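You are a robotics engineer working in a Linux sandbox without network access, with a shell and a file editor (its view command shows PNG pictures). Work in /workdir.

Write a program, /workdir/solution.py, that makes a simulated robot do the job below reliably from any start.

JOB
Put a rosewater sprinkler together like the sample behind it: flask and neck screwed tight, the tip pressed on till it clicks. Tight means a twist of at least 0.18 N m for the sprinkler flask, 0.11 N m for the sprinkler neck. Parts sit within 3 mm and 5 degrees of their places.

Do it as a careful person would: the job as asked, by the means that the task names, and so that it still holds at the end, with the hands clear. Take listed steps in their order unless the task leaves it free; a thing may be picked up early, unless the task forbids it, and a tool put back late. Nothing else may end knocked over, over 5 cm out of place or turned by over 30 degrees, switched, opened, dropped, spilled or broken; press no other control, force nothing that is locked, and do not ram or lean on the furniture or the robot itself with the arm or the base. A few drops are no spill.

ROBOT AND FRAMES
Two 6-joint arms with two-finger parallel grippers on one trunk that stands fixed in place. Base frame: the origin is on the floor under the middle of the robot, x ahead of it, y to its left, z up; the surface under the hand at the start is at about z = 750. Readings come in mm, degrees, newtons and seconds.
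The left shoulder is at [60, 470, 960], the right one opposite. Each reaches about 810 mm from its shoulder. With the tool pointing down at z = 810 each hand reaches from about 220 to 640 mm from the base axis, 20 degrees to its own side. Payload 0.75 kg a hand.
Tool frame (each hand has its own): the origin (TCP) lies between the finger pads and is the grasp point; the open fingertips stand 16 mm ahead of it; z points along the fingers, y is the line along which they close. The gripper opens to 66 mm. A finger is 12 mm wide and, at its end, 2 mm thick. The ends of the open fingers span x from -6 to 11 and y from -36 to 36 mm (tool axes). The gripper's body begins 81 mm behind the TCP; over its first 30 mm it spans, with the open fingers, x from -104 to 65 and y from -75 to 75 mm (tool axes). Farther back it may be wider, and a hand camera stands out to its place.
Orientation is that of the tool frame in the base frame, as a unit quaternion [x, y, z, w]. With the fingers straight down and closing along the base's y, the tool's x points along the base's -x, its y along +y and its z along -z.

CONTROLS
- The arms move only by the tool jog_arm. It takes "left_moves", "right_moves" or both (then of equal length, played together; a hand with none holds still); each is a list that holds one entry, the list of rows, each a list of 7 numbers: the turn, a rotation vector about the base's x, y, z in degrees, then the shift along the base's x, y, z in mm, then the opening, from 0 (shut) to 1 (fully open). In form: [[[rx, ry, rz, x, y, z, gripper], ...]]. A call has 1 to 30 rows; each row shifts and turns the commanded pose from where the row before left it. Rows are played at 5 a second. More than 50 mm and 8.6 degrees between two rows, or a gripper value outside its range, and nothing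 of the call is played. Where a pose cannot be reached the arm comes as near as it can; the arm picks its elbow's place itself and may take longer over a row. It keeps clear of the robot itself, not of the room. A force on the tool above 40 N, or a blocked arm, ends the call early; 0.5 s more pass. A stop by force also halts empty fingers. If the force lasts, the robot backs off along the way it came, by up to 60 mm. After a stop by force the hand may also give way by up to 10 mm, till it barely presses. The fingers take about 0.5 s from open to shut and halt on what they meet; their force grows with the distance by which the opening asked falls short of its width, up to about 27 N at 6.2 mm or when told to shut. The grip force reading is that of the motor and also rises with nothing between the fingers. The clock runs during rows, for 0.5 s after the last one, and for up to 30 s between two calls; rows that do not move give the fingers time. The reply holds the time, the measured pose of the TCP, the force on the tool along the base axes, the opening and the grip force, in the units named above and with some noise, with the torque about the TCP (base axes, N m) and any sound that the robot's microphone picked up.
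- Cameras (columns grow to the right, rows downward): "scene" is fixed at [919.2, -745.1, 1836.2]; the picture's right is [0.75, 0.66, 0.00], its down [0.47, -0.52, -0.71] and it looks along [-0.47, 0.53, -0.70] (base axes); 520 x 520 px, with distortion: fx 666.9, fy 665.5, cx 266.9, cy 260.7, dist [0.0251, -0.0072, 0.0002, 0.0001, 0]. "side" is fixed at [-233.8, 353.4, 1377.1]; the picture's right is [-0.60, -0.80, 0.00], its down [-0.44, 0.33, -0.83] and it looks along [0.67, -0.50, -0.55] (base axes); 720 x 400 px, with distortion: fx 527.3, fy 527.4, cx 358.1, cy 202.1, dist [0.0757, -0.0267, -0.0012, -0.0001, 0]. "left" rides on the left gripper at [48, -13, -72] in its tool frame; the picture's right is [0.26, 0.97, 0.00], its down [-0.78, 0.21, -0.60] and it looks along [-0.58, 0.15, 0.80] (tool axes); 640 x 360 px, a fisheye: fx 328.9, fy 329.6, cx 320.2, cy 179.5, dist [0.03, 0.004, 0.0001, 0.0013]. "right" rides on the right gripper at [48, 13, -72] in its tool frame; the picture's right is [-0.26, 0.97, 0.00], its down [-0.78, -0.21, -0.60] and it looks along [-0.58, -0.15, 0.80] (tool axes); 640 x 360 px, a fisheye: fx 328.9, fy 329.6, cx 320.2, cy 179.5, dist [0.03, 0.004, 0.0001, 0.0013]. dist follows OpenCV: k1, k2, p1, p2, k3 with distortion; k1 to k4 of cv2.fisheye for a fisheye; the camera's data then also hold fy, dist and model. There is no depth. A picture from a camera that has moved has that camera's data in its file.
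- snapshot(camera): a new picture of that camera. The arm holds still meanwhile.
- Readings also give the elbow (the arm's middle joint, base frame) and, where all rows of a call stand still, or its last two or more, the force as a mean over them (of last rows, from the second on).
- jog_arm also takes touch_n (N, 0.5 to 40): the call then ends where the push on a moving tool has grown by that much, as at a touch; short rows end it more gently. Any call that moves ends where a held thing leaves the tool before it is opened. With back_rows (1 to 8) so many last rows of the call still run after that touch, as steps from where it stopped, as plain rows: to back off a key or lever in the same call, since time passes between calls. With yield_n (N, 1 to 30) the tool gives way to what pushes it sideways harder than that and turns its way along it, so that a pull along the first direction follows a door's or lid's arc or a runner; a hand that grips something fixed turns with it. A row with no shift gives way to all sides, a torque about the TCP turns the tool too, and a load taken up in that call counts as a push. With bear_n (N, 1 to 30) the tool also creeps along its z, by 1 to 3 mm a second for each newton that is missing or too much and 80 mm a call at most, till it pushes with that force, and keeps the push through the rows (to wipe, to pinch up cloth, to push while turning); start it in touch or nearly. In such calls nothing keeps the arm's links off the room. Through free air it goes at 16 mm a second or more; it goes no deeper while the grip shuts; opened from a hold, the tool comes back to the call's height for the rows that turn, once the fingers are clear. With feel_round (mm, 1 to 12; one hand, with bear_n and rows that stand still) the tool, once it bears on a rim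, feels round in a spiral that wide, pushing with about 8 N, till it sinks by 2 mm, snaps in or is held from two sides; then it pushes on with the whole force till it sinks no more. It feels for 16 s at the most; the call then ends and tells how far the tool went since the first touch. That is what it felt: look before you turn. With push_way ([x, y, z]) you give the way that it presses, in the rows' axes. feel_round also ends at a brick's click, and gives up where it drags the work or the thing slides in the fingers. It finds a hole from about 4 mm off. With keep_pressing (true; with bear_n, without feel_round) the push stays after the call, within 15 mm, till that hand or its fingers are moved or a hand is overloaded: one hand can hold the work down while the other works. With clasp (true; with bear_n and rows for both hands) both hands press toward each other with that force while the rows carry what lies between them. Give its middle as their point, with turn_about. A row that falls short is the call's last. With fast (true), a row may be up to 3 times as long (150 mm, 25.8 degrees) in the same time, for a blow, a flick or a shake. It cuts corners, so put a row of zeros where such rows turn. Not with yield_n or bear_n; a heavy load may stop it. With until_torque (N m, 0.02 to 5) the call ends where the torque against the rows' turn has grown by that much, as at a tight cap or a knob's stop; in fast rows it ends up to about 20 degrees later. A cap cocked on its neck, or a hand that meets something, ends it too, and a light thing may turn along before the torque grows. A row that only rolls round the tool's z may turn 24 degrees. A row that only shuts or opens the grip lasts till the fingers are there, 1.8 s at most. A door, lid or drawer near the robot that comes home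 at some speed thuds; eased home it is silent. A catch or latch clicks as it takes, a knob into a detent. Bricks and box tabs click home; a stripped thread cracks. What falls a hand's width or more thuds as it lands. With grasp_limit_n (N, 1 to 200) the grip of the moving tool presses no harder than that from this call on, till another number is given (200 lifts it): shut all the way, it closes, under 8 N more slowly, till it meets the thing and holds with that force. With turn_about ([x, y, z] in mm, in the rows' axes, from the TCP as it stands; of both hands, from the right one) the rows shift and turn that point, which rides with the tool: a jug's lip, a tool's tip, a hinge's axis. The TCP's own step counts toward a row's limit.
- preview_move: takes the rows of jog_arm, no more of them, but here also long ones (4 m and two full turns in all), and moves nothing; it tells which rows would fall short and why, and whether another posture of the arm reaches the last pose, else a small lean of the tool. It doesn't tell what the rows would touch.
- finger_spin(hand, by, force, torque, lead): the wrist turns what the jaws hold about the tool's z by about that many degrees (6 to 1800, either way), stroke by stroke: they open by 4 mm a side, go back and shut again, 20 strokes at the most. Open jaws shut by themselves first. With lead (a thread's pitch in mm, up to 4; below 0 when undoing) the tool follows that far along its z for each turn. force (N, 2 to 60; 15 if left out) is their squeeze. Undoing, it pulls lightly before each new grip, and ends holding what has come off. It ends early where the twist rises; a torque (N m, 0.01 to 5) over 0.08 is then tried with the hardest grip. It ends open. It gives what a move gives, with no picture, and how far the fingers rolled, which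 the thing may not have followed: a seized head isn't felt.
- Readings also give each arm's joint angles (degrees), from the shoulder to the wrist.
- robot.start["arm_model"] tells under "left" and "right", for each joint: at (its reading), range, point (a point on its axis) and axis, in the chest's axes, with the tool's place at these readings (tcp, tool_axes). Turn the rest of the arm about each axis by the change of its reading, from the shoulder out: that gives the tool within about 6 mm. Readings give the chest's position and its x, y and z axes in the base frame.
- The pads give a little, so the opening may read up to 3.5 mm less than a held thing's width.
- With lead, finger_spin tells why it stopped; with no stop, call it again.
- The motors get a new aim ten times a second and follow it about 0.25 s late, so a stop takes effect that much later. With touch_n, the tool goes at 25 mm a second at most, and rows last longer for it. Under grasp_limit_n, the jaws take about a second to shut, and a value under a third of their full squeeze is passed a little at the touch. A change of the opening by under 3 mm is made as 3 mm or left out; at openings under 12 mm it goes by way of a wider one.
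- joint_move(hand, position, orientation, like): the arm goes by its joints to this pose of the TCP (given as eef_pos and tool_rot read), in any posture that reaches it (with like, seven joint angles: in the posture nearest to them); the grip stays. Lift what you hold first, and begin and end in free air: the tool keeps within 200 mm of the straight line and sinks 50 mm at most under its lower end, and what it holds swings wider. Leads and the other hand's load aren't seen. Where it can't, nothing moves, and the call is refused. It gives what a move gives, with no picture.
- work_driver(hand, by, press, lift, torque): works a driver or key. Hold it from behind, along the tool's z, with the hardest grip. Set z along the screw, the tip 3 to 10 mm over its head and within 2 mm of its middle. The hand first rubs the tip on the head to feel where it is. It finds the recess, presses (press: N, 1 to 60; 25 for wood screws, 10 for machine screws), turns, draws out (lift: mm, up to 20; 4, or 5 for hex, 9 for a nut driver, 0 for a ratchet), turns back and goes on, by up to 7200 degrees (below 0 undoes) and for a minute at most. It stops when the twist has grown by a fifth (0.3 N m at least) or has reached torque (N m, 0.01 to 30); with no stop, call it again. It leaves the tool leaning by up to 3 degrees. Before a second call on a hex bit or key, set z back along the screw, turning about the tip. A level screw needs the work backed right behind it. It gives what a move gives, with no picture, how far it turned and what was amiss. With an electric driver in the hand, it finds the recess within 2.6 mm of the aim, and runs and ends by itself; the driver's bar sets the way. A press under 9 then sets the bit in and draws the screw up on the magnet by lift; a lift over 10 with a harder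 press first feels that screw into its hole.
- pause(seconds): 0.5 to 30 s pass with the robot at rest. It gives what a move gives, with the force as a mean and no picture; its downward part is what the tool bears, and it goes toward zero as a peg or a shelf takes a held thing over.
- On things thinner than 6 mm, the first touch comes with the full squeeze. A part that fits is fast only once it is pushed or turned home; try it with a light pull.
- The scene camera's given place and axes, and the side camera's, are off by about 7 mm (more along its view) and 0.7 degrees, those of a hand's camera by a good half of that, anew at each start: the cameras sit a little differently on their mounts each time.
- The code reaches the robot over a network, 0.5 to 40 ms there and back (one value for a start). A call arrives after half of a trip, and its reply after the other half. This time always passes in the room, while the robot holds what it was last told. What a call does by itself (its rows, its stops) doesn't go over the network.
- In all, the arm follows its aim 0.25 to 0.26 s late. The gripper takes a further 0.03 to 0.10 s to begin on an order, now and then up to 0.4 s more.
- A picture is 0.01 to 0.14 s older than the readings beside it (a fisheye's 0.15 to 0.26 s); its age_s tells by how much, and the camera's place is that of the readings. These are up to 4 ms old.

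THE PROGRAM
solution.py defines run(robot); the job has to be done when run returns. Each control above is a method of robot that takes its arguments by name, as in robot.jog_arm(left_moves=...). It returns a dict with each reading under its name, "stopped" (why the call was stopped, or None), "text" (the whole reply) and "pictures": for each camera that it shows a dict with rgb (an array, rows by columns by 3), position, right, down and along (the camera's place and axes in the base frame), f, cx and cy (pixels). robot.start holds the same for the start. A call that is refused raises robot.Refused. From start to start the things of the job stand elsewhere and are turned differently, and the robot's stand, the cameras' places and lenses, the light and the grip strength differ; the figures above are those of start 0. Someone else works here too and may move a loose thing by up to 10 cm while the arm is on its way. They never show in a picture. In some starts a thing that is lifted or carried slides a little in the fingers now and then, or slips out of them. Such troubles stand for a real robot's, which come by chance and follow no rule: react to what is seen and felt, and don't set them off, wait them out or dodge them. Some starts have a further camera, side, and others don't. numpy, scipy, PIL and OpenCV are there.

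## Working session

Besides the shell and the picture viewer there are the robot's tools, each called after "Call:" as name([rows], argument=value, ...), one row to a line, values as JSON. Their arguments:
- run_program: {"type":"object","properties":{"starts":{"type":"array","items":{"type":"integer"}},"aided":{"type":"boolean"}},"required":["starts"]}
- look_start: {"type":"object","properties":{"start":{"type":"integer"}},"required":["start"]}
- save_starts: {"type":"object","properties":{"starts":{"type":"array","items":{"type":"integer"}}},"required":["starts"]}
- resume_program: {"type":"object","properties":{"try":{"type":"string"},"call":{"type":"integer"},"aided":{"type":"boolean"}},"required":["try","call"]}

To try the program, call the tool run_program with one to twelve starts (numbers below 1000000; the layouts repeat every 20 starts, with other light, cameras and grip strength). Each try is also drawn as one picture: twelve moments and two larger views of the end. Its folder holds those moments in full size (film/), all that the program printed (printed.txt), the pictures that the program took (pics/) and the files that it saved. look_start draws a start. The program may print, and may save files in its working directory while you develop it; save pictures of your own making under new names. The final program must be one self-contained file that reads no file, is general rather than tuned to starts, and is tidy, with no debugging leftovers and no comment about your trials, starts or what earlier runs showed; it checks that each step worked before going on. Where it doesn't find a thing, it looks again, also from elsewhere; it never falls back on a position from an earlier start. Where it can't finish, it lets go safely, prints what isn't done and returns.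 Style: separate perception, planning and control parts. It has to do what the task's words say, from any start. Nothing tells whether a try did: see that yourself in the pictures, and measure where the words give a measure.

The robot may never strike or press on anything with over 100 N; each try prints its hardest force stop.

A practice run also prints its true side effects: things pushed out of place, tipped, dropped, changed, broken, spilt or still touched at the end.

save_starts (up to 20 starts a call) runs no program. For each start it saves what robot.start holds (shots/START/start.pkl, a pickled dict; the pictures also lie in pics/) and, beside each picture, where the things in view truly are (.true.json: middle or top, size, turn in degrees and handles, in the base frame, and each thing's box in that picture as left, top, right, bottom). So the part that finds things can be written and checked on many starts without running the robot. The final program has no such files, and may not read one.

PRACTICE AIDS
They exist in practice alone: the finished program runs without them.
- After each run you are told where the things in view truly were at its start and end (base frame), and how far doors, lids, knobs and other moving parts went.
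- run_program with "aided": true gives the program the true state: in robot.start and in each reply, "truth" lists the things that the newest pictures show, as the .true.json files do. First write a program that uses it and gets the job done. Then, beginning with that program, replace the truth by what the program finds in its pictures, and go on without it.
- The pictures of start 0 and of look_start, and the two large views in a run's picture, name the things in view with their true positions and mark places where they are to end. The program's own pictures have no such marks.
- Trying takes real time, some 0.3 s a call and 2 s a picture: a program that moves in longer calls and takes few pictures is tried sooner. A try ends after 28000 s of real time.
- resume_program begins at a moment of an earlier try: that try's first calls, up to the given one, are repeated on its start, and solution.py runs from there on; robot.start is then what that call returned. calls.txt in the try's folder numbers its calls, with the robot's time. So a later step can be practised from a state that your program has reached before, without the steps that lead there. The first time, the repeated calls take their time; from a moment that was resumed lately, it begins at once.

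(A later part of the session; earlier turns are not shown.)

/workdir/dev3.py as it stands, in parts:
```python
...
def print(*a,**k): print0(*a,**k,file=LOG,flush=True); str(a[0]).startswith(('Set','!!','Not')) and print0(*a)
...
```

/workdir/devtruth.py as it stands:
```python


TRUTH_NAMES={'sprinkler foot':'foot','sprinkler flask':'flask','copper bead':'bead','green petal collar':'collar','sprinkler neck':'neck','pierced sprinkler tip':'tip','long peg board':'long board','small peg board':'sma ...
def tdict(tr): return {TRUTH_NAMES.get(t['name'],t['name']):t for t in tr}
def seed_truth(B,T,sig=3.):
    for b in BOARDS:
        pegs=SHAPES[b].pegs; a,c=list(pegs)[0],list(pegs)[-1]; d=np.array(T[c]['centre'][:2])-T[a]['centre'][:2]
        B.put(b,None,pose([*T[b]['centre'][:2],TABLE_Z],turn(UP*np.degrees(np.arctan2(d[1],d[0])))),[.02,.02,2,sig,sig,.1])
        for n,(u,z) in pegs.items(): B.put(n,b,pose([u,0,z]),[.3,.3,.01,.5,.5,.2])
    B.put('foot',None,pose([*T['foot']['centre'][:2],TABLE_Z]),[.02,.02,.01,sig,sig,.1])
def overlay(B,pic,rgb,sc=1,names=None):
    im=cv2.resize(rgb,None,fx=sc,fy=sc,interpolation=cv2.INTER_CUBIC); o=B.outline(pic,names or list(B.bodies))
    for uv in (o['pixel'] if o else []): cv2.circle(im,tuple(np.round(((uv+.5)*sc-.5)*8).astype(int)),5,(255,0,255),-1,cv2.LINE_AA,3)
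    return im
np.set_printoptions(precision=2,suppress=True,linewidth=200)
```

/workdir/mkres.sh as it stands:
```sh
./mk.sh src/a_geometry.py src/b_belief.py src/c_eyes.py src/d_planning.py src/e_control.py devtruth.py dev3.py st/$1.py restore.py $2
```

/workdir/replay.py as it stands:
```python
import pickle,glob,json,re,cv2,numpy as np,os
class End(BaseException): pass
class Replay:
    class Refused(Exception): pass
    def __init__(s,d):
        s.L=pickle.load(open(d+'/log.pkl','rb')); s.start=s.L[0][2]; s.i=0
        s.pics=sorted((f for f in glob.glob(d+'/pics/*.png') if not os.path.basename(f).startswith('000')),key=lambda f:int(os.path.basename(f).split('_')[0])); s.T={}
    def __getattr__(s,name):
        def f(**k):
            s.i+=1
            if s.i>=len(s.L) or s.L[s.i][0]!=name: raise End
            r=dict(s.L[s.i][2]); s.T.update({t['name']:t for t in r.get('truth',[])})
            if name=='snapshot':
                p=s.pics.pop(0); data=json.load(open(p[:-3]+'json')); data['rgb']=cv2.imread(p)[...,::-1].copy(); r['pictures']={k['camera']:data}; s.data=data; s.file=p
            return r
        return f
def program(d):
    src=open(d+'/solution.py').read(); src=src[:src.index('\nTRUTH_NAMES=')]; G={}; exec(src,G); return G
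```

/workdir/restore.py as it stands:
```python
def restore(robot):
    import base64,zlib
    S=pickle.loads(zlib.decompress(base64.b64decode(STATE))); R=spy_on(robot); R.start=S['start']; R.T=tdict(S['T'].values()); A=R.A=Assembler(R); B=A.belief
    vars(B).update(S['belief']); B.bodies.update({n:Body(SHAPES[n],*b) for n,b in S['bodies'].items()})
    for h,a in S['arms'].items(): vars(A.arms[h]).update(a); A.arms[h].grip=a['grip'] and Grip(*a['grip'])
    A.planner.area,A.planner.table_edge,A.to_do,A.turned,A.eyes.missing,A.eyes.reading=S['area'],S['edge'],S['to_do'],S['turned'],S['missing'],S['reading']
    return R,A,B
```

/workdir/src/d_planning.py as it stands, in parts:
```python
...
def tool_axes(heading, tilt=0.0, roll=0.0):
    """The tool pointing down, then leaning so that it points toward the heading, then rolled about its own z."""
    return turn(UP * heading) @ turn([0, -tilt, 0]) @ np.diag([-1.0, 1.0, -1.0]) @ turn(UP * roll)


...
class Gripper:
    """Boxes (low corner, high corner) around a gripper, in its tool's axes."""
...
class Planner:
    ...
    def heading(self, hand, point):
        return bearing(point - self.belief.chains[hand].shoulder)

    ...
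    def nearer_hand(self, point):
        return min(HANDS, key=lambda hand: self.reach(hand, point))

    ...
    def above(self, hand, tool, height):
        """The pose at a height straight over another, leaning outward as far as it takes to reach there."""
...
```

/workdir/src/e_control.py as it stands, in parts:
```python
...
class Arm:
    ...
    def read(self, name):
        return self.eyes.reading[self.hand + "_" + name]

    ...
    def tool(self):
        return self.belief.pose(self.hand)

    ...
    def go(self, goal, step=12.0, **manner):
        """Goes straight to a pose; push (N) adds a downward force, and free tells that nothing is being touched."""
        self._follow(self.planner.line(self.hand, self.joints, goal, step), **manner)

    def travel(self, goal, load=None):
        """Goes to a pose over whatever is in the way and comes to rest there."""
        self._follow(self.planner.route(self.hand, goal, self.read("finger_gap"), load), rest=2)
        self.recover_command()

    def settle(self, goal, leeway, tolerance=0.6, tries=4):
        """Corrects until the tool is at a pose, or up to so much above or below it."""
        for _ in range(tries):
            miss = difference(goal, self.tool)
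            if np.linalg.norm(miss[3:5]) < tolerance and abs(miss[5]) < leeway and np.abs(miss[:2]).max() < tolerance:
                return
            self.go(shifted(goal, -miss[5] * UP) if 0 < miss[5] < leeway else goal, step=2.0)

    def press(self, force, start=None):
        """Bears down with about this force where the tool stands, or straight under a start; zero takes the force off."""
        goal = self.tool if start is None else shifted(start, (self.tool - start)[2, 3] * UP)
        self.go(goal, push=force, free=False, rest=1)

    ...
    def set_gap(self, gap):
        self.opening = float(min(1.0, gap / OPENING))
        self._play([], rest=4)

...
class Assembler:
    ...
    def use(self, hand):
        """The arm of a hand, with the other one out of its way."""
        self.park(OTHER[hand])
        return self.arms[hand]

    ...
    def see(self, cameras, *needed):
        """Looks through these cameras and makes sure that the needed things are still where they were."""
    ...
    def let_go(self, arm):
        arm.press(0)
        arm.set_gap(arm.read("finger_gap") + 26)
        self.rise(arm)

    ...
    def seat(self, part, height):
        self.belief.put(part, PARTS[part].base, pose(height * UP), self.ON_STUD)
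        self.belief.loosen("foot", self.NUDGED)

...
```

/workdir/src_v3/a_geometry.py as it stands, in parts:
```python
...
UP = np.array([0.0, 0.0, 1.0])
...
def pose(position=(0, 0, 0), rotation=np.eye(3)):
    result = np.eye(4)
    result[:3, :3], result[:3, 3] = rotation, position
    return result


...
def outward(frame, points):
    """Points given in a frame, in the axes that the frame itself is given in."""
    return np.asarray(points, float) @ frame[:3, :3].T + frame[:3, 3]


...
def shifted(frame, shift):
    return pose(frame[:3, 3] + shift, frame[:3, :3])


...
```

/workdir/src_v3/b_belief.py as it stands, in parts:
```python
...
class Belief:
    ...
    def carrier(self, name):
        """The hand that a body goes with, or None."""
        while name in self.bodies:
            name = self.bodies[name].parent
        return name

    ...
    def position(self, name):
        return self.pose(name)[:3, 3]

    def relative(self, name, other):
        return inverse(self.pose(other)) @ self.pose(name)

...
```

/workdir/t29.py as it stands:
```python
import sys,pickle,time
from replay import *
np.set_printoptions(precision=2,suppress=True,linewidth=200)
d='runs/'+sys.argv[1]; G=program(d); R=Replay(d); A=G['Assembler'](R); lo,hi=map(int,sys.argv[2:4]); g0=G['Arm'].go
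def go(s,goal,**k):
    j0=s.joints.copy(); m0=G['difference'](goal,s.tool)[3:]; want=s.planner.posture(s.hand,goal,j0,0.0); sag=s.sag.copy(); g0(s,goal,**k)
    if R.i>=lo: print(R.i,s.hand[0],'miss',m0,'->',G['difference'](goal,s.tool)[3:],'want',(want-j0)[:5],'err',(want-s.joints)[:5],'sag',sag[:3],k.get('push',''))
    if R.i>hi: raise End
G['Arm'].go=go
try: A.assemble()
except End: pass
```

Call:
run_program(starts=[20,21,22,23,24,25,26,27,28,31], aided=true)

```text
start 20: the program ran to its end; ended at 832 s after 534 calls; force stops 0; side effects: none; picture: runs/043_start20/film.png
truly, at the start (base frame, mm): sprinkler foot middle [413.0, 56.0, 783.0], turned 80.0 degrees; copper bead middle [344.0, -173.0, 777.0], turned 89.0 degrees; green petal collar middle [376.0, 181.0, 775.0], turned 82.0 degrees; sprinkler flask middle [388.0, 270.0, 808.0], turned 82.0 degrees; sprinkler neck middle [343.0, -233.0, 811.0], turned 89.0 degrees; pierced sprinkler tip middle [344.0, -113.0, 776.0], turned 89.0 degrees; small peg board middle [382.0, 226.0, 764.0], turned -98.0 degrees; sample sign middle [511.0, 53.0, 769.0], turned -65.0 degrees; long peg board middle [344.0, -173.0, 764.0], turned -91.0 degrees; sample sprinkler middle [674.0, 107.0, 879.0], turned 65.0 degrees; water jug middle [400.0, -400.0, 855.0], turned -70.0 degrees
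truly, at the end (base frame, mm): sprinkler foot middle [349.0, 54.0, 783.0], turned 101.0 degrees; copper bead middle [350.0, 55.0, 799.0], turned -150.0 degrees; green petal collar middle [349.0, 54.0, 883.0], turned 35.0 degrees; sprinkler flask middle [349.0, 54.0, 852.0], turned 64.0 degrees; sprinkler neck middle [349.0, 54.0, 938.0], turned -158.0 degrees; pierced sprinkler tip middle [349.0, 54.0, 993.0], turned 98.0 degrees; water jug middle [400.0, -400.0, 855.0], turned -70.0 degrees; small peg board middle [382.0, 226.0, 764.0], turned -98.0 degrees; long peg board middle [344.0, -172.0, 764.0], turned -91.0 degrees
!! left: [] 862s

start 21: the program ran to its end; ended at 990 s after 585 calls; force stops 0; side effects: none; picture: runs/043_start21/film.png
truly, at the start (base frame, mm): sprinkler foot middle [459.0, 1.0, 783.0], turned 78.0 degrees; copper bead middle [362.0, -175.0, 777.0], turned 117.0 degrees; green petal collar middle [389.0, 184.0, 775.0], turned 70.0 degrees; sprinkler flask middle [420.0, 269.0, 808.0], turned 70.0 degrees; sprinkler neck middle [389.0, -228.0, 811.0], turned 117.0 degrees; pierced sprinkler tip middle [335.0, -121.0, 776.0], turned 117.0 degrees; long peg board middle [362.0, -175.0, 764.0], turned -63.0 degrees; small peg board middle [404.0, 227.0, 764.0], turned -110.0 degrees; water jug middle [400.0, -400.0, 855.0], turned -70.0 degrees; sample sign middle [582.0, 54.0, 769.0], turned -120.0 degrees; sample sprinkler middle [629.0, 205.0, 879.0], turned 91.0 degrees
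truly, at the end (base frame, mm): sprinkler foot middle [349.0, 58.0, 783.0], turned 74.0 degrees; copper bead middle [349.0, 58.0, 799.0], turned -147.0 degrees; green petal collar middle [348.0, 58.0, 883.0], turned 46.0 degrees; sprinkler flask middle [349.0, 58.0, 852.0], turned 67.0 degrees; sprinkler neck middle [349.0, 58.0, 938.0], turned -130.0 degrees; pierced sprinkler tip middle [349.0, 58.0, 993.0], turned 109.0 degrees; water jug middle [400.0, -400.0, 855.0], turned -70.0 degrees; long peg board middle [362.0, -173.0, 764.0], turned -63.0 degrees; small peg board middle [404.0, 227.0, 764.0], turned -110.0 degrees
Setback: the right arm was stopped: stopped in row 7 (right hand): the held thing left the tool; the commanded pose is now the measured one.
!! slid neck [ 6.6 -0.1 15.1] 5deg #363
!! slid neck [1.9 0.1 4.5] 5deg #368
!! left: [] 992s

start 22: the program ran to its end; ended at 889 s after 575 calls; force stops 0; side effects: none; picture: runs/043_start22/film.png
truly, at the start (base frame, mm): sprinkler foot middle [459.0, 79.0, 783.0], turned 96.0 degrees; copper bead middle [368.0, -118.0, 777.0], turned 116.0 degrees; green petal collar middle [406.0, 200.0, 775.0], turned 77.0 degrees; sprinkler flask middle [427.0, 287.0, 808.0], turned 77.0 degrees; sprinkler neck middle [395.0, -172.0, 811.0], turned 116.0 degrees; pierced sprinkler tip middle [341.0, -64.0, 776.0], turned 116.0 degrees; small peg board middle [417.0, 244.0, 764.0], turned -103.0 degrees; long peg board middle [368.0, -118.0, 764.0], turned -64.0 degrees; sample sign middle [534.0, 130.0, 769.0], turned -80.0 degrees; sample sprinkler middle [592.0, 290.0, 879.0], turned 84.0 degrees; water jug middle [400.0, -350.0, 855.0], turned -70.0 degrees
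truly, at the end (base frame, mm): sprinkler foot middle [334.0, 65.0, 783.0], turned 96.0 degrees; copper bead middle [334.0, 66.0, 799.0], turned -178.0 degrees; green petal collar middle [334.0, 65.0, 883.0], turned 39.0 degrees; sprinkler flask middle [334.0, 65.0, 852.0], turned 13.0 degrees; sprinkler neck middle [334.0, 65.0, 938.0], turned -155.0 degrees; pierced sprinkler tip middle [334.0, 65.0, 993.0], turned 142.0 degrees; water jug middle [400.0, -350.0, 855.0], turned -70.0 degrees; small peg board middle [417.0, 244.0, 764.0], turned -103.0 degrees; long peg board middle [368.0, -119.0, 764.0], turned -64.0 degrees; sample sprinkler middle [592.0, 290.0, 879.0], turned 84.0 degrees
!! left: [] 944s

start 23: the program ran to its end; ended at 818 s after 529 calls; force stops 0; side effects: none; picture: runs/043_start23/film.png
truly, at the start (base frame, mm): sprinkler foot middle [429.0, -29.0, 783.0], turned 103.0 degrees; copper bead middle [374.0, -192.0, 777.0], turned 96.0 degrees; green petal collar middle [332.0, 82.0, 775.0], turned 83.0 degrees; sprinkler flask middle [343.0, 171.0, 808.0], turned 83.0 degrees; sprinkler neck middle [381.0, -251.0, 811.0], turned 96.0 degrees; pierced sprinkler tip middle [368.0, -132.0, 776.0], turned 96.0 degrees; water jug middle [400.0, -450.0, 855.0], turned -70.0 degrees; long peg board middle [374.0, -192.0, 764.0], turned -84.0 degrees; small peg board middle [338.0, 126.0, 764.0], turned -97.0 degrees; sample sign middle [556.0, 58.0, 769.0], turned -68.0 degrees
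truly, at the end (base frame, mm): sprinkler foot middle [312.0, -39.0, 783.0], turned 48.0 degrees; copper bead middle [313.0, -39.0, 799.0], turned -151.0 degrees; green petal collar middle [312.0, -39.0, 883.0], turned 92.0 degrees; sprinkler flask middle [312.0, -39.0, 852.0], turned 38.0 degrees; sprinkler neck middle [312.0, -39.0, 938.0], turned 46.0 degrees; pierced sprinkler tip middle [312.0, -39.0, 993.0], turned 129.0 degrees; water jug middle [400.0, -450.0, 855.0], turned -70.0 degrees; long peg board middle [374.0, -192.0, 764.0], turned -84.0 degrees; small peg board middle [338.0, 127.0, 764.0], turned -97.0 degrees
!! left: [] 875s

start 24: the program ran to its end; ended at 958 s after 559 calls; force stops 0; side effects: none; picture: runs/043_start24/film.png
truly, at the start (base frame, mm): sprinkler foot middle [462.0, -33.0, 783.0], turned 68.0 degrees; copper bead middle [350.0, -214.0, 777.0], turned 111.0 degrees; green petal collar middle [382.0, 145.0, 775.0], turned 57.0 degrees; sprinkler flask middle [431.0, 221.0, 808.0], turned 57.0 degrees; sprinkler neck middle [372.0, -270.0, 811.0], turned 111.0 degrees; pierced sprinkler tip middle [328.0, -159.0, 776.0], turned 111.0 degrees; small peg board middle [407.0, 183.0, 764.0], turned -123.0 degrees; sample sign middle [527.0, 163.0, 769.0], turned -95.0 degrees; long peg board middle [350.0, -214.0, 764.0], turned -69.0 degrees; sample sprinkler middle [670.0, 55.0, 879.0], turned 70.0 degrees; water jug middle [400.0, -450.0, 855.0], turned -70.0 degrees
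truly, at the end (base frame, mm): sprinkler foot middle [337.0, -35.0, 783.0], turned 54.0 degrees; copper bead middle [337.0, -35.0, 799.0], turned -141.0 degrees; green petal collar middle [337.0, -35.0, 883.0], turned 32.0 degrees; sprinkler flask middle [337.0, -35.0, 852.0], turned 2.0 degrees; sprinkler neck middle [337.0, -35.0, 938.0], turned 51.0 degrees; pierced sprinkler tip middle [337.0, -35.0, 993.0], turned 160.0 degrees; water jug middle [400.0, -450.0, 855.0], turned -70.0 degrees; long peg board middle [351.0, -214.0, 764.0], turned -68.0 degrees; small peg board middle [407.0, 183.0, 764.0], turned -123.0 degrees; sample sign middle [527.0, 163.0, 769.0], turned -95.0 degrees
Setback: the foot is not where it was.
!! left: [] 961s

start 25: the program ran to its end; ended at 951 s after 595 calls; force stops 0; side effects: none; picture: runs/043_start25/film.png
truly, at the start (base frame, mm): sprinkler foot middle [413.0, -7.0, 783.0], turned 55.0 degrees; copper bead middle [452.0, -173.0, 777.0], turned 100.0 degrees; green petal collar middle [454.0, 113.0, 775.0], turned 87.0 degrees; sprinkler flask middle [458.0, 203.0, 808.0], turned 87.0 degrees; sprinkler neck middle [462.0, -232.0, 811.0], turned 100.0 degrees; pierced sprinkler tip middle [442.0, -114.0, 776.0], turned 100.0 degrees; small peg board middle [456.0, 158.0, 764.0], turned -93.0 degrees; long peg board middle [452.0, -173.0, 764.0], turned -80.0 degrees; sample sign middle [548.0, 106.0, 769.0], turned -83.0 degrees; water jug middle [400.0, -450.0, 855.0], turned -70.0 degrees; sample sprinkler middle [652.0, 87.0, 879.0], turned 67.0 degrees
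truly, at the end (base frame, mm): sprinkler foot middle [342.0, -40.0, 783.0], turned 38.0 degrees; copper bead middle [342.0, -40.0, 799.0], turned -150.0 degrees; green petal collar middle [341.0, -39.0, 883.0], turned 57.0 degrees; sprinkler flask middle [342.0, -40.0, 852.0], turned -4.0 degrees; sprinkler neck middle [342.0, -40.0, 938.0], turned 39.0 degrees; pierced sprinkler tip middle [342.0, -40.0, 993.0], turned 113.0 degrees; water jug middle [400.0, -450.0, 855.0], turned -70.0 degrees; long peg board middle [452.0, -172.0, 764.0], turned -80.0 degrees; small peg board middle [455.0, 159.0, 764.0], turned -92.0 degrees
Setback: the tip does not click.
!! left: [] 1008s

start 26: the program ran to its end; ended at 841 s after 523 calls; force stops 0; side effects: none; picture: runs/043_start26/film.png
truly, at the start (base frame, mm): sprinkler foot middle [417.0, 101.0, 783.0], turned 80.0 degrees; copper bead middle [433.0, -69.0, 777.0], turned 94.0 degrees; green petal collar middle [332.0, 236.0, 775.0], turned 54.0 degrees; sprinkler flask middle [385.0, 309.0, 808.0], turned 54.0 degrees; sprinkler neck middle [437.0, -129.0, 811.0], turned 94.0 degrees; pierced sprinkler tip middle [428.0, -10.0, 776.0], turned 94.0 degrees; small peg board middle [358.0, 273.0, 764.0], turned -126.0 degrees; sample sign middle [551.0, 272.0, 769.0], turned -80.0 degrees; water jug middle [400.0, -300.0, 855.0], turned -70.0 degrees; long peg board middle [433.0, -69.0, 764.0], turned -86.0 degrees; sample sprinkler middle [683.0, 199.0, 879.0], turned 119.0 degrees
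truly, at the end (base frame, mm): sprinkler foot middle [321.0, 68.0, 783.0], turned 81.0 degrees; copper bead middle [320.0, 67.0, 799.0], turned -138.0 degrees; green petal collar middle [320.0, 68.0, 883.0], turned 33.0 degrees; sprinkler flask middle [321.0, 68.0, 852.0], turned 38.0 degrees; sprinkler neck middle [321.0, 68.0, 938.0], turned 144.0 degrees; pierced sprinkler tip middle [321.0, 68.0, 993.0], turned 107.0 degrees; water jug middle [400.0, -300.0, 855.0], turned -70.0 degrees; small peg board middle [359.0, 273.0, 764.0], turned -126.0 degrees; long peg board middle [433.0, -68.0, 764.0], turned -85.0 degrees; sample sign middle [551.0, 272.0, 769.0], turned -80.0 degrees
!! left: [] 872s

start 27: the program ran to its end; ended at 1067 s after 616 calls; force stops 0; side effects: none; picture: runs/043_start27/film.png
truly, at the start (base frame, mm): sprinkler foot middle [410.0, 48.0, 783.0], turned 68.0 degrees; copper bead middle [347.0, -108.0, 777.0], turned 93.0 degrees; green petal collar middle [324.0, 192.0, 775.0], turned 98.0 degrees; sprinkler flask middle [312.0, 281.0, 808.0], turned 98.0 degrees; sprinkler neck middle [350.0, -168.0, 811.0], turned 93.0 degrees; pierced sprinkler tip middle [344.0, -48.0, 776.0], turned 93.0 degrees; sample sprinkler middle [518.0, 254.0, 879.0], turned 94.0 degrees; long peg board middle [347.0, -108.0, 764.0], turned -87.0 degrees; small peg board middle [318.0, 237.0, 764.0], turned -82.0 degrees; sample sign middle [547.0, 78.0, 769.0], turned -111.0 degrees; water jug middle [350.0, -400.0, 855.0], turned -70.0 degrees; red and green broom middle [715.0, -71.0, 774.0], turned 16.0 degrees; white paper wrapper middle [671.0, 222.0, 751.0], its own corners [[675.0, 197.0, 750.0], [694.0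, 232.0, 750.0], [667.0, 247.0, 750.0], [649.0, 211.0, 750.0]], 100% lying open; black oil bottle middle [564.0, 516.0, 772.0], turned 58.0 degrees; lid middle [521.0, 543.0, 772.0], turned 58.0 degrees
truly, at the end (base frame, mm): sprinkler foot middle [311.0, 62.0, 783.0], turned 93.0 degrees; copper bead middle [312.0, 62.0, 799.0], turned -141.0 degrees; green petal collar middle [311.0, 61.0, 883.0], turned 52.0 degrees; sprinkler flask middle [311.0, 62.0, 852.0], turned 61.0 degrees; sprinkler neck middle [311.0, 62.0, 938.0], turned -133.0 degrees; pierced sprinkler tip middle [311.0, 62.0, 993.0], turned 81.0 degrees; water jug middle [350.0, -400.0, 855.0], turned -70.0 degrees; small peg board middle [318.0, 237.0, 764.0], turned -82.0 degrees; sample sprinkler middle [518.0, 254.0, 879.0], turned 94.0 degrees; long peg board middle [347.0, -108.0, 764.0], turned -87.0 degrees
Setback: the left hand has no proper grip on the foot.
Setback: the right arm was stopped: stopped in row 1 (right hand): the held thing left the tool; the commanded pose is now the measured one.
!! slid bead [ 0.2  0.  -0.4] 4deg #164
!! left: [] 1045s

start 28: the program ran to its end; ended at 1258 s after 753 calls; force stops 0; side effects: none; picture: runs/043_start28/film.png
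truly, at the start (base frame, mm): sprinkler foot middle [569.0, 9.0, 783.0], turned 86.0 degrees; copper bead middle [518.0, -178.0, 777.0], turned 128.0 degrees; green petal collar middle [447.0, 102.0, 775.0], turned 95.0 degrees; sprinkler flask middle [440.0, 192.0, 808.0], turned 95.0 degrees; sprinkler neck middle [555.0, -225.0, 811.0], turned 128.0 degrees; pierced sprinkler tip middle [480.0, -131.0, 776.0], turned 128.0 degrees; long peg board middle [518.0, -178.0, 764.0], turned -52.0 degrees; small peg board middle [443.0, 147.0, 764.0], turned -85.0 degrees; water jug middle [500.0, -450.0, 855.0], turned -70.0 degrees
truly, at the end (base frame, mm): sprinkler foot middle [411.0, -68.0, 783.0], turned 51.0 degrees; copper bead middle [411.0, -68.0, 799.0], turned -20.0 degrees; green petal collar middle [411.0, -68.0, 883.0], turned 45.0 degrees; sprinkler flask middle [411.0, -68.0, 852.0], turned 0.0 degrees; sprinkler neck middle [411.0, -68.0, 938.0], turned 24.0 degrees; pierced sprinkler tip middle [411.0, -68.0, 993.0], turned 60.0 degrees; water jug middle [500.0, -450.0, 855.0], turned -70.0 degrees; small peg board middle [443.0, 148.0, 764.0], turned -85.0 degrees; long peg board middle [515.0, -180.0, 764.0], turned -51.0 degrees
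Setback: the right hand has no proper grip on the bead.
Setback: the left hand has no proper grip on the flask.
!! left: [] 1182s

start 31: the program ran to its end; ended at 852 s after 530 calls; force stops 0; side effects: none; picture: runs/043_start31/film.png
truly, at the start (base frame, mm): sprinkler foot middle [465.0, 100.0, 783.0], turned 82.0 degrees; copper bead middle [422.0, -73.0, 777.0], turned 76.0 degrees; green petal collar middle [411.0, 231.0, 775.0], turned 99.0 degrees; sprinkler flask middle [397.0, 320.0, 808.0], turned 99.0 degrees; sprinkler neck middle [408.0, -131.0, 811.0], turned 76.0 degrees; pierced sprinkler tip middle [436.0, -14.0, 776.0], turned 76.0 degrees; small peg board middle [404.0, 276.0, 764.0], turned -81.0 degrees; sample sign middle [526.0, 301.0, 769.0], turned -53.0 degrees; long peg board middle [422.0, -73.0, 764.0], turned -104.0 degrees; water jug middle [450.0, -300.0, 855.0], turned -70.0 degrees; sample sprinkler middle [735.0, 232.0, 879.0], turned 127.0 degrees
truly, at the end (base frame, mm): sprinkler foot middle [375.0, 92.0, 783.0], turned 105.0 degrees; copper bead middle [375.0, 92.0, 799.0], turned -180.0 degrees; green petal collar middle [376.0, 93.0, 883.0], turned 28.0 degrees; sprinkler flask middle [375.0, 92.0, 852.0], turned 62.0 degrees; sprinkler neck middle [375.0, 92.0, 938.0], turned 56.0 degrees; pierced sprinkler tip middle [375.0, 92.0, 993.0], turned 66.0 degrees; water jug middle [450.0, -300.0, 855.0], turned -70.0 degrees; small peg board middle [404.0, 276.0, 764.0], turned -81.0 degrees; sample sign middle [526.0, 301.0, 769.0], turned -53.0 degrees; long peg board middle [422.0, -72.0, 764.0], turned -104.0 degrees
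!! left: [] 861s
```

```bash
cd /workdir && python sm.py 043 | cut -c1-220 | head -70
```

```text
20 bead n8 t0 z792 | flas n7 t0 z806 20deg 0.28/10 | coll n7 t0 z878 | neck n8 t0 z889 19deg 0.17/20 | tip n5 t0 z979
21 
      !#68 stopped in row 7 (right hand): the held thing left the tool; the commanded pose is now the measured one
    | 
      Setback: the right arm was stopped: stopped in row 7 (right hand): the held thing left the tool; the commanded pose is now the measured one.
    | bead n7 t0 z792 | flas n8 t0 z806 19deg 0.29/12 | coll n7 t0 z878 | 
      !! slid neck [ 6.6 -0.1 15.1] 5deg #363
    | 
      !! slid neck [1.9 0.1 4.5] 5deg #368
    | neck n15 t0 z889 15deg 0.18/12 | tip n7 t0 z979
22 bead n9 t0 z792 | flas n6 t0 z806 24deg 0.25/20 | coll n7 t0 z878 | neck n5 t0 z889 17deg 0.17/14 | tip n7 t0 z979
23 bead n7 t0 z792 | flas n8 t0 z806 22deg 0.27/17 | coll n7 t0 z878 | neck n8 t0 z889 15deg 0.19/8 | tip n5 t0 z979
24 
      MOVED #35 foot [462.0, -33.0, 783.0] [427.0, -81.0, 783.0] 2.0 0 hand [-1.  1. 64.]
    | 
      Setback: the foot is not where it was.
    | bead n7 t0 z792 | flas n7 t0 z806 34deg 0.29/11 | coll n7 t0 z878 | neck n5 t0 z889 18deg 0.18/15 | tip n6 t0 z979
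25 bead n7 t0 z792 | flas n14 t0 z806 32deg 0.27/11 | coll n7 t0 z878 | neck n8 t0 z889 20deg 0.15/19 | 
      Setback: the tip does not click.
    | tip n7 t0 z979
26 bead n7 t0 z792 | flas n6 t0 z806 19deg 0.28/10 | coll n7 t0 z878 | neck n8 t0 z889 16deg 0.18/13 | tip n7 t0 z979
27 
      Setback: the left hand has no proper grip on the foot.
    | 
      !#90 stopped in row 1 (right hand): the held thing left the tool; the commanded pose is now the measured one
    | 
      Setback: the right arm was stopped: stopped in row 1 (right hand): the held thing left the tool; the commanded pose is now the measured one.
    | 
      !! slid bead [ 0.2  0.  -0.4] 4deg #164
    | bead n8 t0 z792 | flas n6 t0 z806 18deg 0.28/10 | coll n7 t0 z878 | neck n7 t0 z889 20deg 0.18/17 | tip n7 t0 z979
28 
      Setback: the right hand has no proper grip on the bead.
    | bead n30 t0 z792 | 
      Setback: the left hand has no proper grip on the flask.
    | flas n6 t0 z806 21deg 0.28/11 | coll n8 t0 z878 | neck n8 t0 z889 21deg 0.17/19 | tip n14 t0 z979
31 bead n7 t0 z792 | flas n6 t0 z806 19deg 0.28/11 | coll n7 t0 z878 | neck n8 t0 z889 19deg 0.19/13 | tip n6 t0 z979
```

```bash
cd /workdir && grep "^     tip\|^Setb\|^   [!M]" runs/043_start25/dev.txt | grep -v "head pan" | cut -c1-170 | tail -28; echo; grep -v "head pan" runs/043_start27/dev.txt | sed -n '/== move_foot/,/Setback/p' | cut -c1-170 | head -24
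```

```text
     tip #495 rel [ -0.34  -0.66 132.61] tilt 1.5 z 1048.2 roll 1.4 lag -0.1 F [0.5, 1.8, -2.3] Tz -0.02 gap 26.0 T y113 t7 z1019 fy38
     tip #498 rel [  1.41   0.4  111.87] tilt 0.6 z 1027.6 roll 1.8 lag -0.3 F [0.6, 0.9, 2.5] Tz -0.03 gap 26.0 T y113 t7 z998 fy38
     tip #501 rel [  0.89   0.03 105.98] tilt 0.5 z 1021.7 roll 1.6 lag -0.6 F [5.7, 7.9, 2.2] Tz 0.0 gap 26.0 T y113 t7 z992 fy38
     tip #505 rel [ 1.23 -0.66 96.83] tilt 0.2 z 1012.6 roll 1.2 lag -0.3 F [0.3, -2.0, 2.9] Tz 0.0 gap 26.0 T y113 t6 z983 fy38
     tip #506 rel [ 1.28 -0.56 96.62] tilt 0.2 z 1012.4 roll 1.1 lag -0.2 F [2.0, 1.7, 8.7] Tz -0.01 gap 26.0 T y113 t7 z983 fy38
     tip #507 rel [ 1.4  -0.58 96.31] tilt 0.2 z 1012.1 roll 1.2 lag -0.3 F [-1.9, -4.9, 5.7] Tz 0.0 gap 26.0 T y113 t7 z983 fy38
     tip #509 rel [ 1.72 -0.48 96.43] tilt 0.3 z 1012.3 roll 1.2 lag -0.3 F [-1.9, -4.9, 5.7] Tz 0.0 gap 26.0 T y113 t7 z983 fy38
     tip #510 rel [ 0.  0. 96.] tilt 0.0 z 1010.5 roll 1.2 lag -0.3 F [1.1, 0.3, 10.2] Tz 0.06 gap 26.0 6 T y113 t9 z981 fy38
     tip #511 rel [ 0.  0. 96.] tilt 0.0 z 1009.2 roll 1.1 lag -0.2 F [3.4, 3.9, 18.3] Tz 0.0 gap 25.9 9 T y112 t12 z979 fy38
     tip #512 rel [ 0.  0. 96.] tilt 0.0 z 1008.6 roll 1.3 lag -0.4 F [2.2, 3.0, 20.3] Tz -0.04 gap 25.9 11 T y113 t12 z979 fy38
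     tip #513 rel [ 0.  0. 96.] tilt 0.0 z 1004.3 roll 1.1 lag -0.4 F [-0.6, -2.1, 16.7] Tz 0.0 gap 26.3 13 T y112 t13 z979 fy38
     tip #514 rel [ 0.  0. 96.] tilt 0.0 z 995.5 roll 1.1 lag -0.2 F [0.8, 0.5, 17.3] Tz -0.01 gap 22.8 15 T y112 t12 z979 fy38
Setback: the tip does not click.
     tip #563 rel [ 0.23 -0.15 95.59] tilt 0.3 z 1009.9 roll 1.7 lag -0.1 F [-1.7, -1.3, 11.7] Tz 0.01 gap 26.1 6 T y113 t2 z982 fy38
   !#564 heard: snap
     tip #564 rel [ 0.23 -0.15 95.59] tilt 0.3 z 1006.1 roll 1.7 lag -0.1 F [-3.7, -2.9, 12.0] Tz -0.04 gap 26.1 9 T y113 t2 z979 fy38
     tip #577 rel [ 0.01 -0.06 90.46] tilt 0.0 z 1023.1 roll 1.7 lag -0.2 F [-5.2, -6.7, 4.5] Tz 0.0 gap 0.0 5 T y113 t0 z979 fy38
     tip #578 rel [ 0.01 -0.06 90.46] tilt 0.0 z 1023.1 roll 1.7 lag -0.2 F [-5.3, -7.0, 11.5] Tz -0.03 gap 0.0 8 T y113 t0 z979 fy38
     tip #579 rel [ 0.01 -0.06 90.46] tilt 0.0 z 1023.1 roll 1.7 lag -0.2 F [-3.1, -3.2, 15.3] Tz -0.01 gap 0.0 10 T y113 t0 z979 fy38
     tip #580 rel [ 0.01 -0.06 90.46] tilt 0.0 z 1023.3 roll 1.7 lag -0.2 F [3.4, 5.2, 1.2] Tz -0.01 gap 0.0 0 T y113 t0 z979 fy38
     tip #587 rel [-0.08 -0.06 90.49] tilt 0.1 z 1027.2 roll 59.2 lag 0.6 F [-0.4, 5.6, -1.2] Tz 0.15 gap 64.7 FITTED T y113 t0 z979 fy38

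== move_foot [array([408.07,  48.99, 750.  ]), array([296.82,  70.02, 750.  ])] #26
  look 9 #29 l long:0.53 neck:0.41 foot:0.31 fing:0.60 
  look 10 #31 l long:0.49 neck:0.42 foot:0.33 fing:0.58 
  look 11 #33 l long:0.46 foot:0.36 fing:0.57 
     foot #39 rel [409.9   46.91 755.09] tilt 0.3 z 803.0 roll -37.0 lag -0.1 F [-3.4, 4.0, -8.0] Tz 0.0 gap 23.5 T y69 t0 z754 fy69
     foot #40 rel [309.22  62.01 762.82] tilt 2.3 z 810.7 roll 2.4 lag 0.6 F [7.0, -7.6, -0.6] Tz -0.03 gap 7.0 T y104 t0 z750 fy104
Setback: the left hand has no proper grip on the foot.
```

```bash
cd /workdir && grep -v "head pan" runs/043_start28/dev.txt | grep -v "^  look" | sed -n '1,/== put_on.*flask/p' | cut -c1-150 | head -70
```

```text
== survey #2
== move_foot [array([572.21,  10.32, 750.  ]), array([411.43, -65.51, 750.  ])] #31
     foot #44 rel [572.03   9.   752.9 ] tilt 0.4 z 798.8 roll -4.3 lag -0.0 F [-3.3, 2.4, -8.5] Tz -0.04 gap 23.4 T y86 t0 z752 fy86
     foot #46 rel [415.38 -69.34 749.25] tilt 0.6 z 795.1 roll -2.9 lag -0.9 F [8.1, -11.1, -11.9] Tz 0.03 gap 23.4 T y71 t0 z750 fy71
== take bead #52
   MOVED #71 bead [518.0, -178.0, 777.0] [515.0, -179.0, 780.0] -5.0 13 hand [0. 3. 8.]
== put_on right bead #75
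     bead #80 rel [-1.28 -2.45 96.27] tilt 2.8 z 858.7 roll 5.8 lag -0.1 F [3.9, 6.0, -3.7] Tz 0.01 gap 26.9 T y-161 t13 z844 fy71
     bead #83 rel [ 1.92  1.1  83.18] tilt 1.4 z 845.4 roll 7.8 lag -0.1 F [-5.0, -5.5, -0.6] Tz 0.05 gap 26.9 T y-161 t10 z831 fy71
     bead #86 rel [ 0.83 -0.19 74.72] tilt 0.9 z 836.7 roll 8.8 lag 0.1 F [-2.8, -3.2, 0.1] Tz 0.0 gap 26.9 T y-161 t9 z823 fy71
     bead #91 rel [-0.66  0.78 63.39] tilt 0.1 z 825.4 roll 9.8 lag 0.4 F [0.8, 3.2, 1.9] Tz 0.01 gap 26.9 T y-161 t9 z812 fy71
     bead #92 rel [ 0.85  1.97 51.81] tilt 0.7 z 813.8 roll 9.9 lag 0.7 F [-3.3, -4.6, 14.4] Tz -0.01 gap 26.9 T y-162 t10 z800 fy72
     bead #93 rel [ 1.4   1.82 49.15] tilt 0.9 z 811.1 roll 9.8 lag 0.8 F [-0.2, -0.3, 14.4] Tz -0.07 gap 26.1 T y-163 t8 z799 fy72
     bead #94 rel [ 1.4   1.78 49.13] tilt 0.9 z 811.1 roll 9.9 lag 0.7 F [1.8, 1.4, 15.5] Tz -0.1 gap 26.1 T y-162 t8 z799 fy72
     bead #96 rel [ 1.97  1.06 50.15] tilt 2.8 z 810.6 roll 9.9 lag 0.7 F [1.8, 1.4, 15.5] Tz -0.1 gap 26.1 T y-162 t8 z799 fy72
     bead #99 rel [ 1.28  1.36 81.74] tilt 6.1 z 841.2 roll 9.0 lag 0.2 F [1.3, 1.0, -6.2] Tz -0.03 gap 26.1 T y-163 t8 z830 fy70
     bead #102 rel [ 0.68 -0.29 81.  ] tilt 1.2 z 840.0 roll 12.3 lag 0.3 F [-8.0, -6.8, -0.3] Tz -0.01 gap 26.1 T y-162 t6 z829 fy70
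     bead #105 rel [-0.49  0.07 73.18] tilt 0.6 z 832.1 roll 12.9 lag 0.8 F [-0.6, -1.0, 2.2] Tz 0.01 gap 26.1 T y-162 t6 z821 fy70
     bead #109 rel [ 0.56  0.48 63.74] tilt 0.2 z 822.7 roll 14.2 lag 0.0 F [1.3, 0.7, 2.3] Tz 0.0 gap 26.1 T y-162 t5 z812 fy70
     bead #110 rel [ 1.36  2.15 52.68] tilt 0.7 z 811.6 roll 14.2 lag 1.0 F [-0.4, -0.7, 17.4] Tz -0.03 gap 25.7 T y-163 t6 z802 fy70
     bead #111 rel [ 1.61  2.26 52.66] tilt 0.8 z 811.6 roll 14.2 lag 1.0 F [-10.1, -11.3, 19.4] Tz -0.18 gap 25.7 T y-163 t6 z802 fy70
     bead #112 rel [ 1.71  2.33 52.56] tilt 0.8 z 811.5 roll 14.1 lag 1.1 F [-3.0, -4.0, 21.5] Tz -0.1 gap 25.7 T y-163 t6 z802 fy70
Setback: the right hand has no proper grip on the bead.
== withdraw #112
== set_down right bead #118
     bead #123 rel [   1.17 -160.01   11.19] tilt 0.3 z 769.4 roll 121.2 lag 0.2 F [-13.4, -9.5, 26.7] Tz -0.05 gap 25.7 SET DOWN T y-57 t5 z760 fy70
   MOVED #125 bead [414.0, -228.0, 769.0] [419.0, -226.0, 757.0] 2.0 0 hand [1. 0. 4.]
== survey #129
== take bead #154
== put_on right bead #175
     bead #180 rel [-0.92 -0.92 93.13] tilt 0.3 z 858.4 roll 4.0 lag 0.4 F [-3.9, -4.0, -0.3] Tz -0.01 gap 29.6 T y0 t1 z841 fy70
     bead #183 rel [-1.32 -1.93 78.15] tilt 0.9 z 843.4 roll 4.3 lag 0.4 F [-5.3, -6.6, 1.5] Tz 0.01 gap 29.6 T y0 t0 z826 fy70
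     bead #186 rel [ 1.33  0.29 74.91] tilt 0.1 z 840.2 roll 4.5 lag 0.1 F [-0.7, -0.1, 2.5] Tz 0.0 gap 29.6 T y0 t1 z823 fy70
     bead #191 rel [ 1.24  2.84 67.71] tilt 0.7 z 833.0 roll 4.3 lag 0.2 F [0.9, 2.8, 8.5] Tz -0.07 gap 29.6 T y-1 t4 z815 fy70
     bead #192 rel [ 1.36  2.85 67.52] tilt 0.7 z 832.8 roll 4.4 lag 0.1 F [1.1, 2.8, 7.7] Tz 0.02 gap 29.6 T y-1 t6 z814 fy70
     bead #193 rel [ 1.18  2.01 67.51] tilt 0.5 z 832.8 roll 4.2 lag 0.2 F [-2.9, -3.1, 6.9] Tz 0.02 gap 29.6 T y-1 t7 z814 fy70
     bead #195 rel [ 1.46  1.92 66.65] tilt 2.9 z 832.7 roll 4.2 lag 0.2 F [-2.9, -3.1, 6.9] Tz 0.02 gap 29.6 T y-1 t7 z814 fy70
     bead #198 rel [ 1.85  2.13 79.44] tilt 4.8 z 845.5 roll 4.2 lag 0.3 F [0.6, 0.5, -6.1] Tz 0.01 gap 29.6 T y-1 t7 z827 fy70
     bead #201 rel [ 1.35  1.   79.01] tilt 0.4 z 845.1 roll 3.9 lag 0.1 F [8.0, 10.5, -2.6] Tz -0.01 gap 29.6 T y-1 t3 z828 fy70
     bead #204 rel [ 0.41  0.48 74.7 ] tilt 0.3 z 840.8 roll 3.8 lag 0.4 F [6.7, 8.5, -2.9] Tz 0.0 gap 29.6 T y-1 t2 z824 fy70
     bead #209 rel [ 0.27  0.11 64.42] tilt 0.3 z 830.5 roll 3.7 lag 0.1 F [-1.4, -1.3, 1.5] Tz -0.04 gap 29.6 T y-1 t2 z813 fy70
     bead #210 rel [ 0.13  0.74 62.57] tilt 0.3 z 828.6 roll 3.8 lag 0.2 F [1.8, 2.3, 1.7] Tz 0.02 gap 29.6 T y-1 t2 z812 fy70
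     bead #211 rel [-0.97 -0.2  42.63] tilt 0.3 z 808.7 roll 3.8 lag 0.2 F [-4.3, -3.6, 5.1] Tz -0.08 gap 29.6 T y-1 t2 z792 fy70
     bead #213 rel [-0.16  0.1  42.49] tilt 0.8 z 808.4 roll 3.8 lag 0.2 F [-4.3, -3.6, 5.1] Tz -0.08 gap 29.6 T y-1 t2 z792 fy70
     bead #219 rel [ 0.01  0.1  42.48] tilt 0.1 z 862.8 roll 49.5 lag 0.4 F [-0.1, 0.2, 1.1] Tz 0.02 gap 65.9 FITTED T y-1 t0 z792 fy70
== take flask #219
== put_on left flask #237
```

```bash
cd /workdir && export OMP_NUM_THREADS=1; grep -v "head pan" runs/043_start28/dev.txt | sed -n '/== take bead #52/,/== put_on/p' | cut -c1-190; grep -v "head pan" runs/043_start28/dev.txt | sed -n '/== take flask #219/,/== survey/p' | grep -v "^  look .* r " | cut -c1-190 | head -40; python t29.py 043_start28 52 76 | cut -c1-200;  grep -v "head pan" runs/043_start25/dev.txt | sed -n '/does not click/,/snap/p' | grep -v "^  look" | cut -c1-190
```

```text
== take bead #52
  look 14 #58 r long:0.55 neck:0.42 bead:0.66 fing:0.63 
  look 15 #60 r long:0.51 neck:0.41 bead:0.61 fing:0.60 
  look 16 #62 r long:0.51 neck:0.38 bead:0.51 fing:0.59 
  look 17 #64 r long:0.51 neck:0.41 bead:0.51 fing:0.59 
  look 18 #66 r long:0.49 neck:0.38 bead:0.38 fing:0.53 
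   MOVED #71 bead [518.0, -178.0, 777.0] [515.0, -179.0, 780.0] -5.0 13 hand [0. 3. 8.]
  look 19 #72 r long:0.26 neck:0.44 bead:0.18  hold [ 1.76 -2.   12.85] [-10.76  -0.37]
  look 20 #75 r long:0.35 neck:0.43 bead:0.21  hold [ 2.57 -1.22 12.66] [-9.41  1.31]
== put_on right bead #75
== take flask #219
  look 70 #224 l flas:0.27 samp:0.28 fing:0.57 
  look 71 #226 l smal:0.54 coll:0.22 flas:0.30 samp:0.26 fing:0.61 
  look 72 #228 l smal:0.46 coll:0.22 flas:0.23 samp:0.25 fing:0.57 
  look 73 #234 l smal:0.46 coll:0.18 flas:0.20 samp:0.28 fing:0.51  hold [15.85  0.1  33.81] [-26.08   0.08]
  look 74 #237 l smal:0.56 coll:0.25 flas:0.21 samp:0.22 fing:0.58  hold [16.58  0.49 32.3 ] [-26.13  -0.83]
== put_on left flask #237
Setback: the left hand has no proper grip on the flask.
== withdraw #241
== set_down left flask #247
  look 75 #249 l flas:0.10 samp:0.24 long:0.44 tip:0.31 fing:0.53  hold [16.6   0.75 31.56] [-25.64   0.51]
     flask #251 rel [99.72 75.96 -6.17] tilt 0.9 z 779.5 roll -3.5 lag 0.1 F [-8.1, 8.7, 2.9] Tz -0.03 gap 52.6 SET DOWN T y53 t0 z750 fy70
== survey #257
59 r miss [  2.7   -2.66 -22.31] -> [-0.24 -0.4  -0.05] want [-0.31  0.97  2.74  0.58 -4.49] err [-0.1  -0.27  0.5  -0.2  -0.49] sag [ 0.04 -1.03 -0.61] 
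61 r miss [ -0.55  -0.41 -32.64] -> [ 0.57 -0.94 -1.19] want [-0.09  2.2   2.53  0.21 -4.89] err [-0.09 -0.03  0.33  0.12 -0.48] sag [-0.04 -1.25 -0.21] 
63 r miss [ -0.05  -0.78 -23.9 ] -> [-1.15 -0.27  0.06] want [-0.05  1.95  1.28  0.42 -3.29] err [ 0.05  0.05 -0.15 -0.05  0.52] sag [-0.12 -1.28  0.06] 
65 r miss [ -1.6    0.12 -14.79] -> [-1.04  0.6   0.79] want [ 0.1   1.47  0.26  0.16 -1.26] err [ 0.08  0.02 -0.24 -0.18  0.54] sag [-0.1  -1.26  0.  ] 
67 r miss [-1.3   0.59 -5.9 ] -> [-1.33 -1.84  1.46] want [ 0.1   0.68 -0.1  -0.07 -0.22] err [-0.   -0.51  0.7   0.24 -0.09] sag [-0.07 -1.25 -0.08] 
68 r miss [-1.33 -1.84  1.46] -> [-1.01 -0.86  1.12] want [-0.   -0.5   0.7   0.24 -0.1 ] err [-0.02 -0.45  0.67  0.03 -0.35] sag [-0.07 -1.43  0.17] 
69 r miss [-1.01 -0.86  0.  ] -> [1.04 0.55 1.69] want [-0.02 -0.34  0.68  0.05 -0.48] err [-0.04 -0.21  0.08 -0.04 -0.29] sag [-0.07 -1.59  0.4 ] 
70 r miss [1.04 0.55 2.82] -> [0.64 0.46 1.31] want [-0.04 -0.33  0.06 -0.06 -0.16] err [-0.02 -0.08 -0.12 -0.06  0.03] sag [-0.08 -1.66  0.43] 
73 r miss [ 0.  0. 20.] -> [2.25 1.33 2.77] want [ 0.   -1.95 -0.46 -0.34  2.26] err [ 0.01 -0.16 -0.21  0.15 -0.26] sag [-0.08 -1.69  0.39] 
74 r miss [ 2.25  1.33 16.77] -> [2.14 1.44 2.72] want [ 0.01 -1.44 -0.7  -0.07  1.41] err [ 0.01  0.05 -0.63  0.04  0.23] sag [-0.08 -1.69  0.39] 
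81 r miss [  1.83   2.21 -15.25] -> [-1.71 -0.71 -2.06] want [-0.99  2.35 -1.14 -3.17 -0.3 ] err [0.09 0.11 0.17 0.04 0.15] sag [-0.04 -1.98  0.27] 
Setback: the tip does not click.
== withdraw #518
== survey #526
== press_home tip None #549
     tip #563 rel [ 0.23 -0.15 95.59] tilt 0.3 z 1009.9 roll 1.7 lag -0.1 F [-1.7, -1.3, 11.7] Tz 0.01 gap 26.1 6 T y113 t2 z982 fy38
   !#564 heard: snap
```

```bash
cd /workdir && export OMP_NUM_THREADS=1; python state.py 043_start25 509; cat > e20.py <<'EOF'
def run(robot):
    R,A,B=restore(robot); part='tip'; P=A.planner
    def show(tag):
        t=R.T['tip']; print('!!',tag,'T',t['centre'],t['tilt'],t['foot_top_z'],'neck',R.T['neck']['tilt'],'F',arm.read('force'),'z %.1f'%arm.tool[2,3],'rel',B.relative('tip','neck')[:3,3],'snap' in A.eyes.reading['text'])
    try:
        arm=A.arms[B.carrier('tip') or P.nearer_hand(B.position('tip'))]; show('held'); A.seat('tip',96.); A.let_go(arm); show('free')
        place=B.position(part); arm=A.use(P.nearer_hand(place)); axes=P.above(arm.hand,pose(place,tool_axes(P.heading(arm.hand,place))),place[2]+68)[:3,:3]
        def over(height): return pose(outward(B.pose(part),(28+height)*UP)-axes@Gripper.FINGERTIP,axes)
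        arm.travel(over(24)); A.see([arm.hand],part); arm.go(over(10),step=4,rest=2); A.see([arm.hand],part); arm.set_gap(0); arm.settle(over(3),1.5); show('over')
        arm.go(over(0),step=1.5,free=False,rest=1); show('touch'); start=arm.tool
        for f in (4,6,8,10,12,0): arm.press(f,start); show(f)
        arm.go(shifted(arm.tool,12*UP),step=4,free=False); show('end')
    except Exception: print('!!',traceback.format_exc())
EOF
./mkres.sh 043_start25_509 e20.py
```

```text
(no output)
```

Call:
resume_program(try="043_start25", call=509, aided=true)

```text
start 25: the program ran to its end; ended at 783 s after 6 calls; force stops 0; side effects: none; picture: runs/044_start25/film.png
truly, at the start (base frame, mm): sprinkler foot middle [413.0, -7.0, 783.0], turned 55.0 degrees; copper bead middle [452.0, -173.0, 777.0], turned 100.0 degrees; green petal collar middle [454.0, 113.0, 775.0], turned 87.0 degrees; sprinkler flask middle [458.0, 203.0, 808.0], turned 87.0 degrees; sprinkler neck middle [462.0, -232.0, 811.0], turned 100.0 degrees; pierced sprinkler tip middle [442.0, -114.0, 776.0], turned 100.0 degrees; small peg board middle [456.0, 158.0, 764.0], turned -93.0 degrees; long peg board middle [452.0, -173.0, 764.0], turned -80.0 degrees; sample sign middle [548.0, 106.0, 769.0], turned -83.0 degrees; water jug middle [400.0, -450.0, 855.0], turned -70.0 degrees; sample sprinkler middle [652.0, 87.0, 879.0], turned 67.0 degrees
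truly, at the end (base frame, mm): sprinkler foot middle [342.0, -40.0, 783.0], turned 38.0 degrees; copper bead middle [342.0, -40.0, 799.0], turned -150.0 degrees; green petal collar middle [341.0, -39.0, 883.0], turned 57.0 degrees; sprinkler flask middle [342.0, -40.0, 852.0], turned -4.0 degrees; sprinkler neck middle [342.0, -40.0, 938.0], turned 40.0 degrees; pierced sprinkler tip middle [535.0, 51.0, 763.0], turned 46.0 degrees; long peg board middle [452.0, -172.0, 764.0], turned -80.0 degrees; small peg board middle [455.0, 159.0, 764.0], turned -92.0 degrees; sample sign middle [548.0, 106.0, 769.0], turned -83.0 degrees; sample sprinkler middle [652.0, 87.0, 879.0], turned 67.0 degrees
!! held T [343.0, -40.0, 999.0] 7 [983.0, 1015.0] neck 0 F [-1.9, -4.9, 5.7] z 1012.3 rel [ 0.  0. 96.] False
!! free T [535.0, 51.0, 763.0] 66 [739.0, 787.0] neck 0 F [-6.3, -8.4, -3.6] z 1042.4 rel [ 0.  0. 96.] False
!! Traceback (most recent call last):
  File "solution.py", line 2134, in run
    arm.travel(over(24)); A.see([arm.hand],part); arm.go(over(10),step=4,rest=2); A.see([arm.hand],part); arm.set_gap(0); arm.settle(over(3),1.5); show('over')
    ~~~~~~~~~~^^^^^^^^^^
  File "solution.py", line 1556, in travel
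    self._follow(self.planner.route(self.hand, goal, self.read("finger_gap"), load), rest=2)
    ~~~~~~~~~~~~^^^^^^^^^^^^^^^^^^^^^^^^^^^^^^^^^^^^^^^^^^^^^^^^^^^^^^^^^^^^^^^^^^^^^^^^^^^^
  File "solution.py", line 1531, in _follow
    raise Setback(f"the {self.hand} hand finds no way")
<run_path>.Setback: the right hand finds no way
```

```bash
cd /workdir && ./mkres.sh 040_start19_543 e20.py
```

```text
(no output)
```

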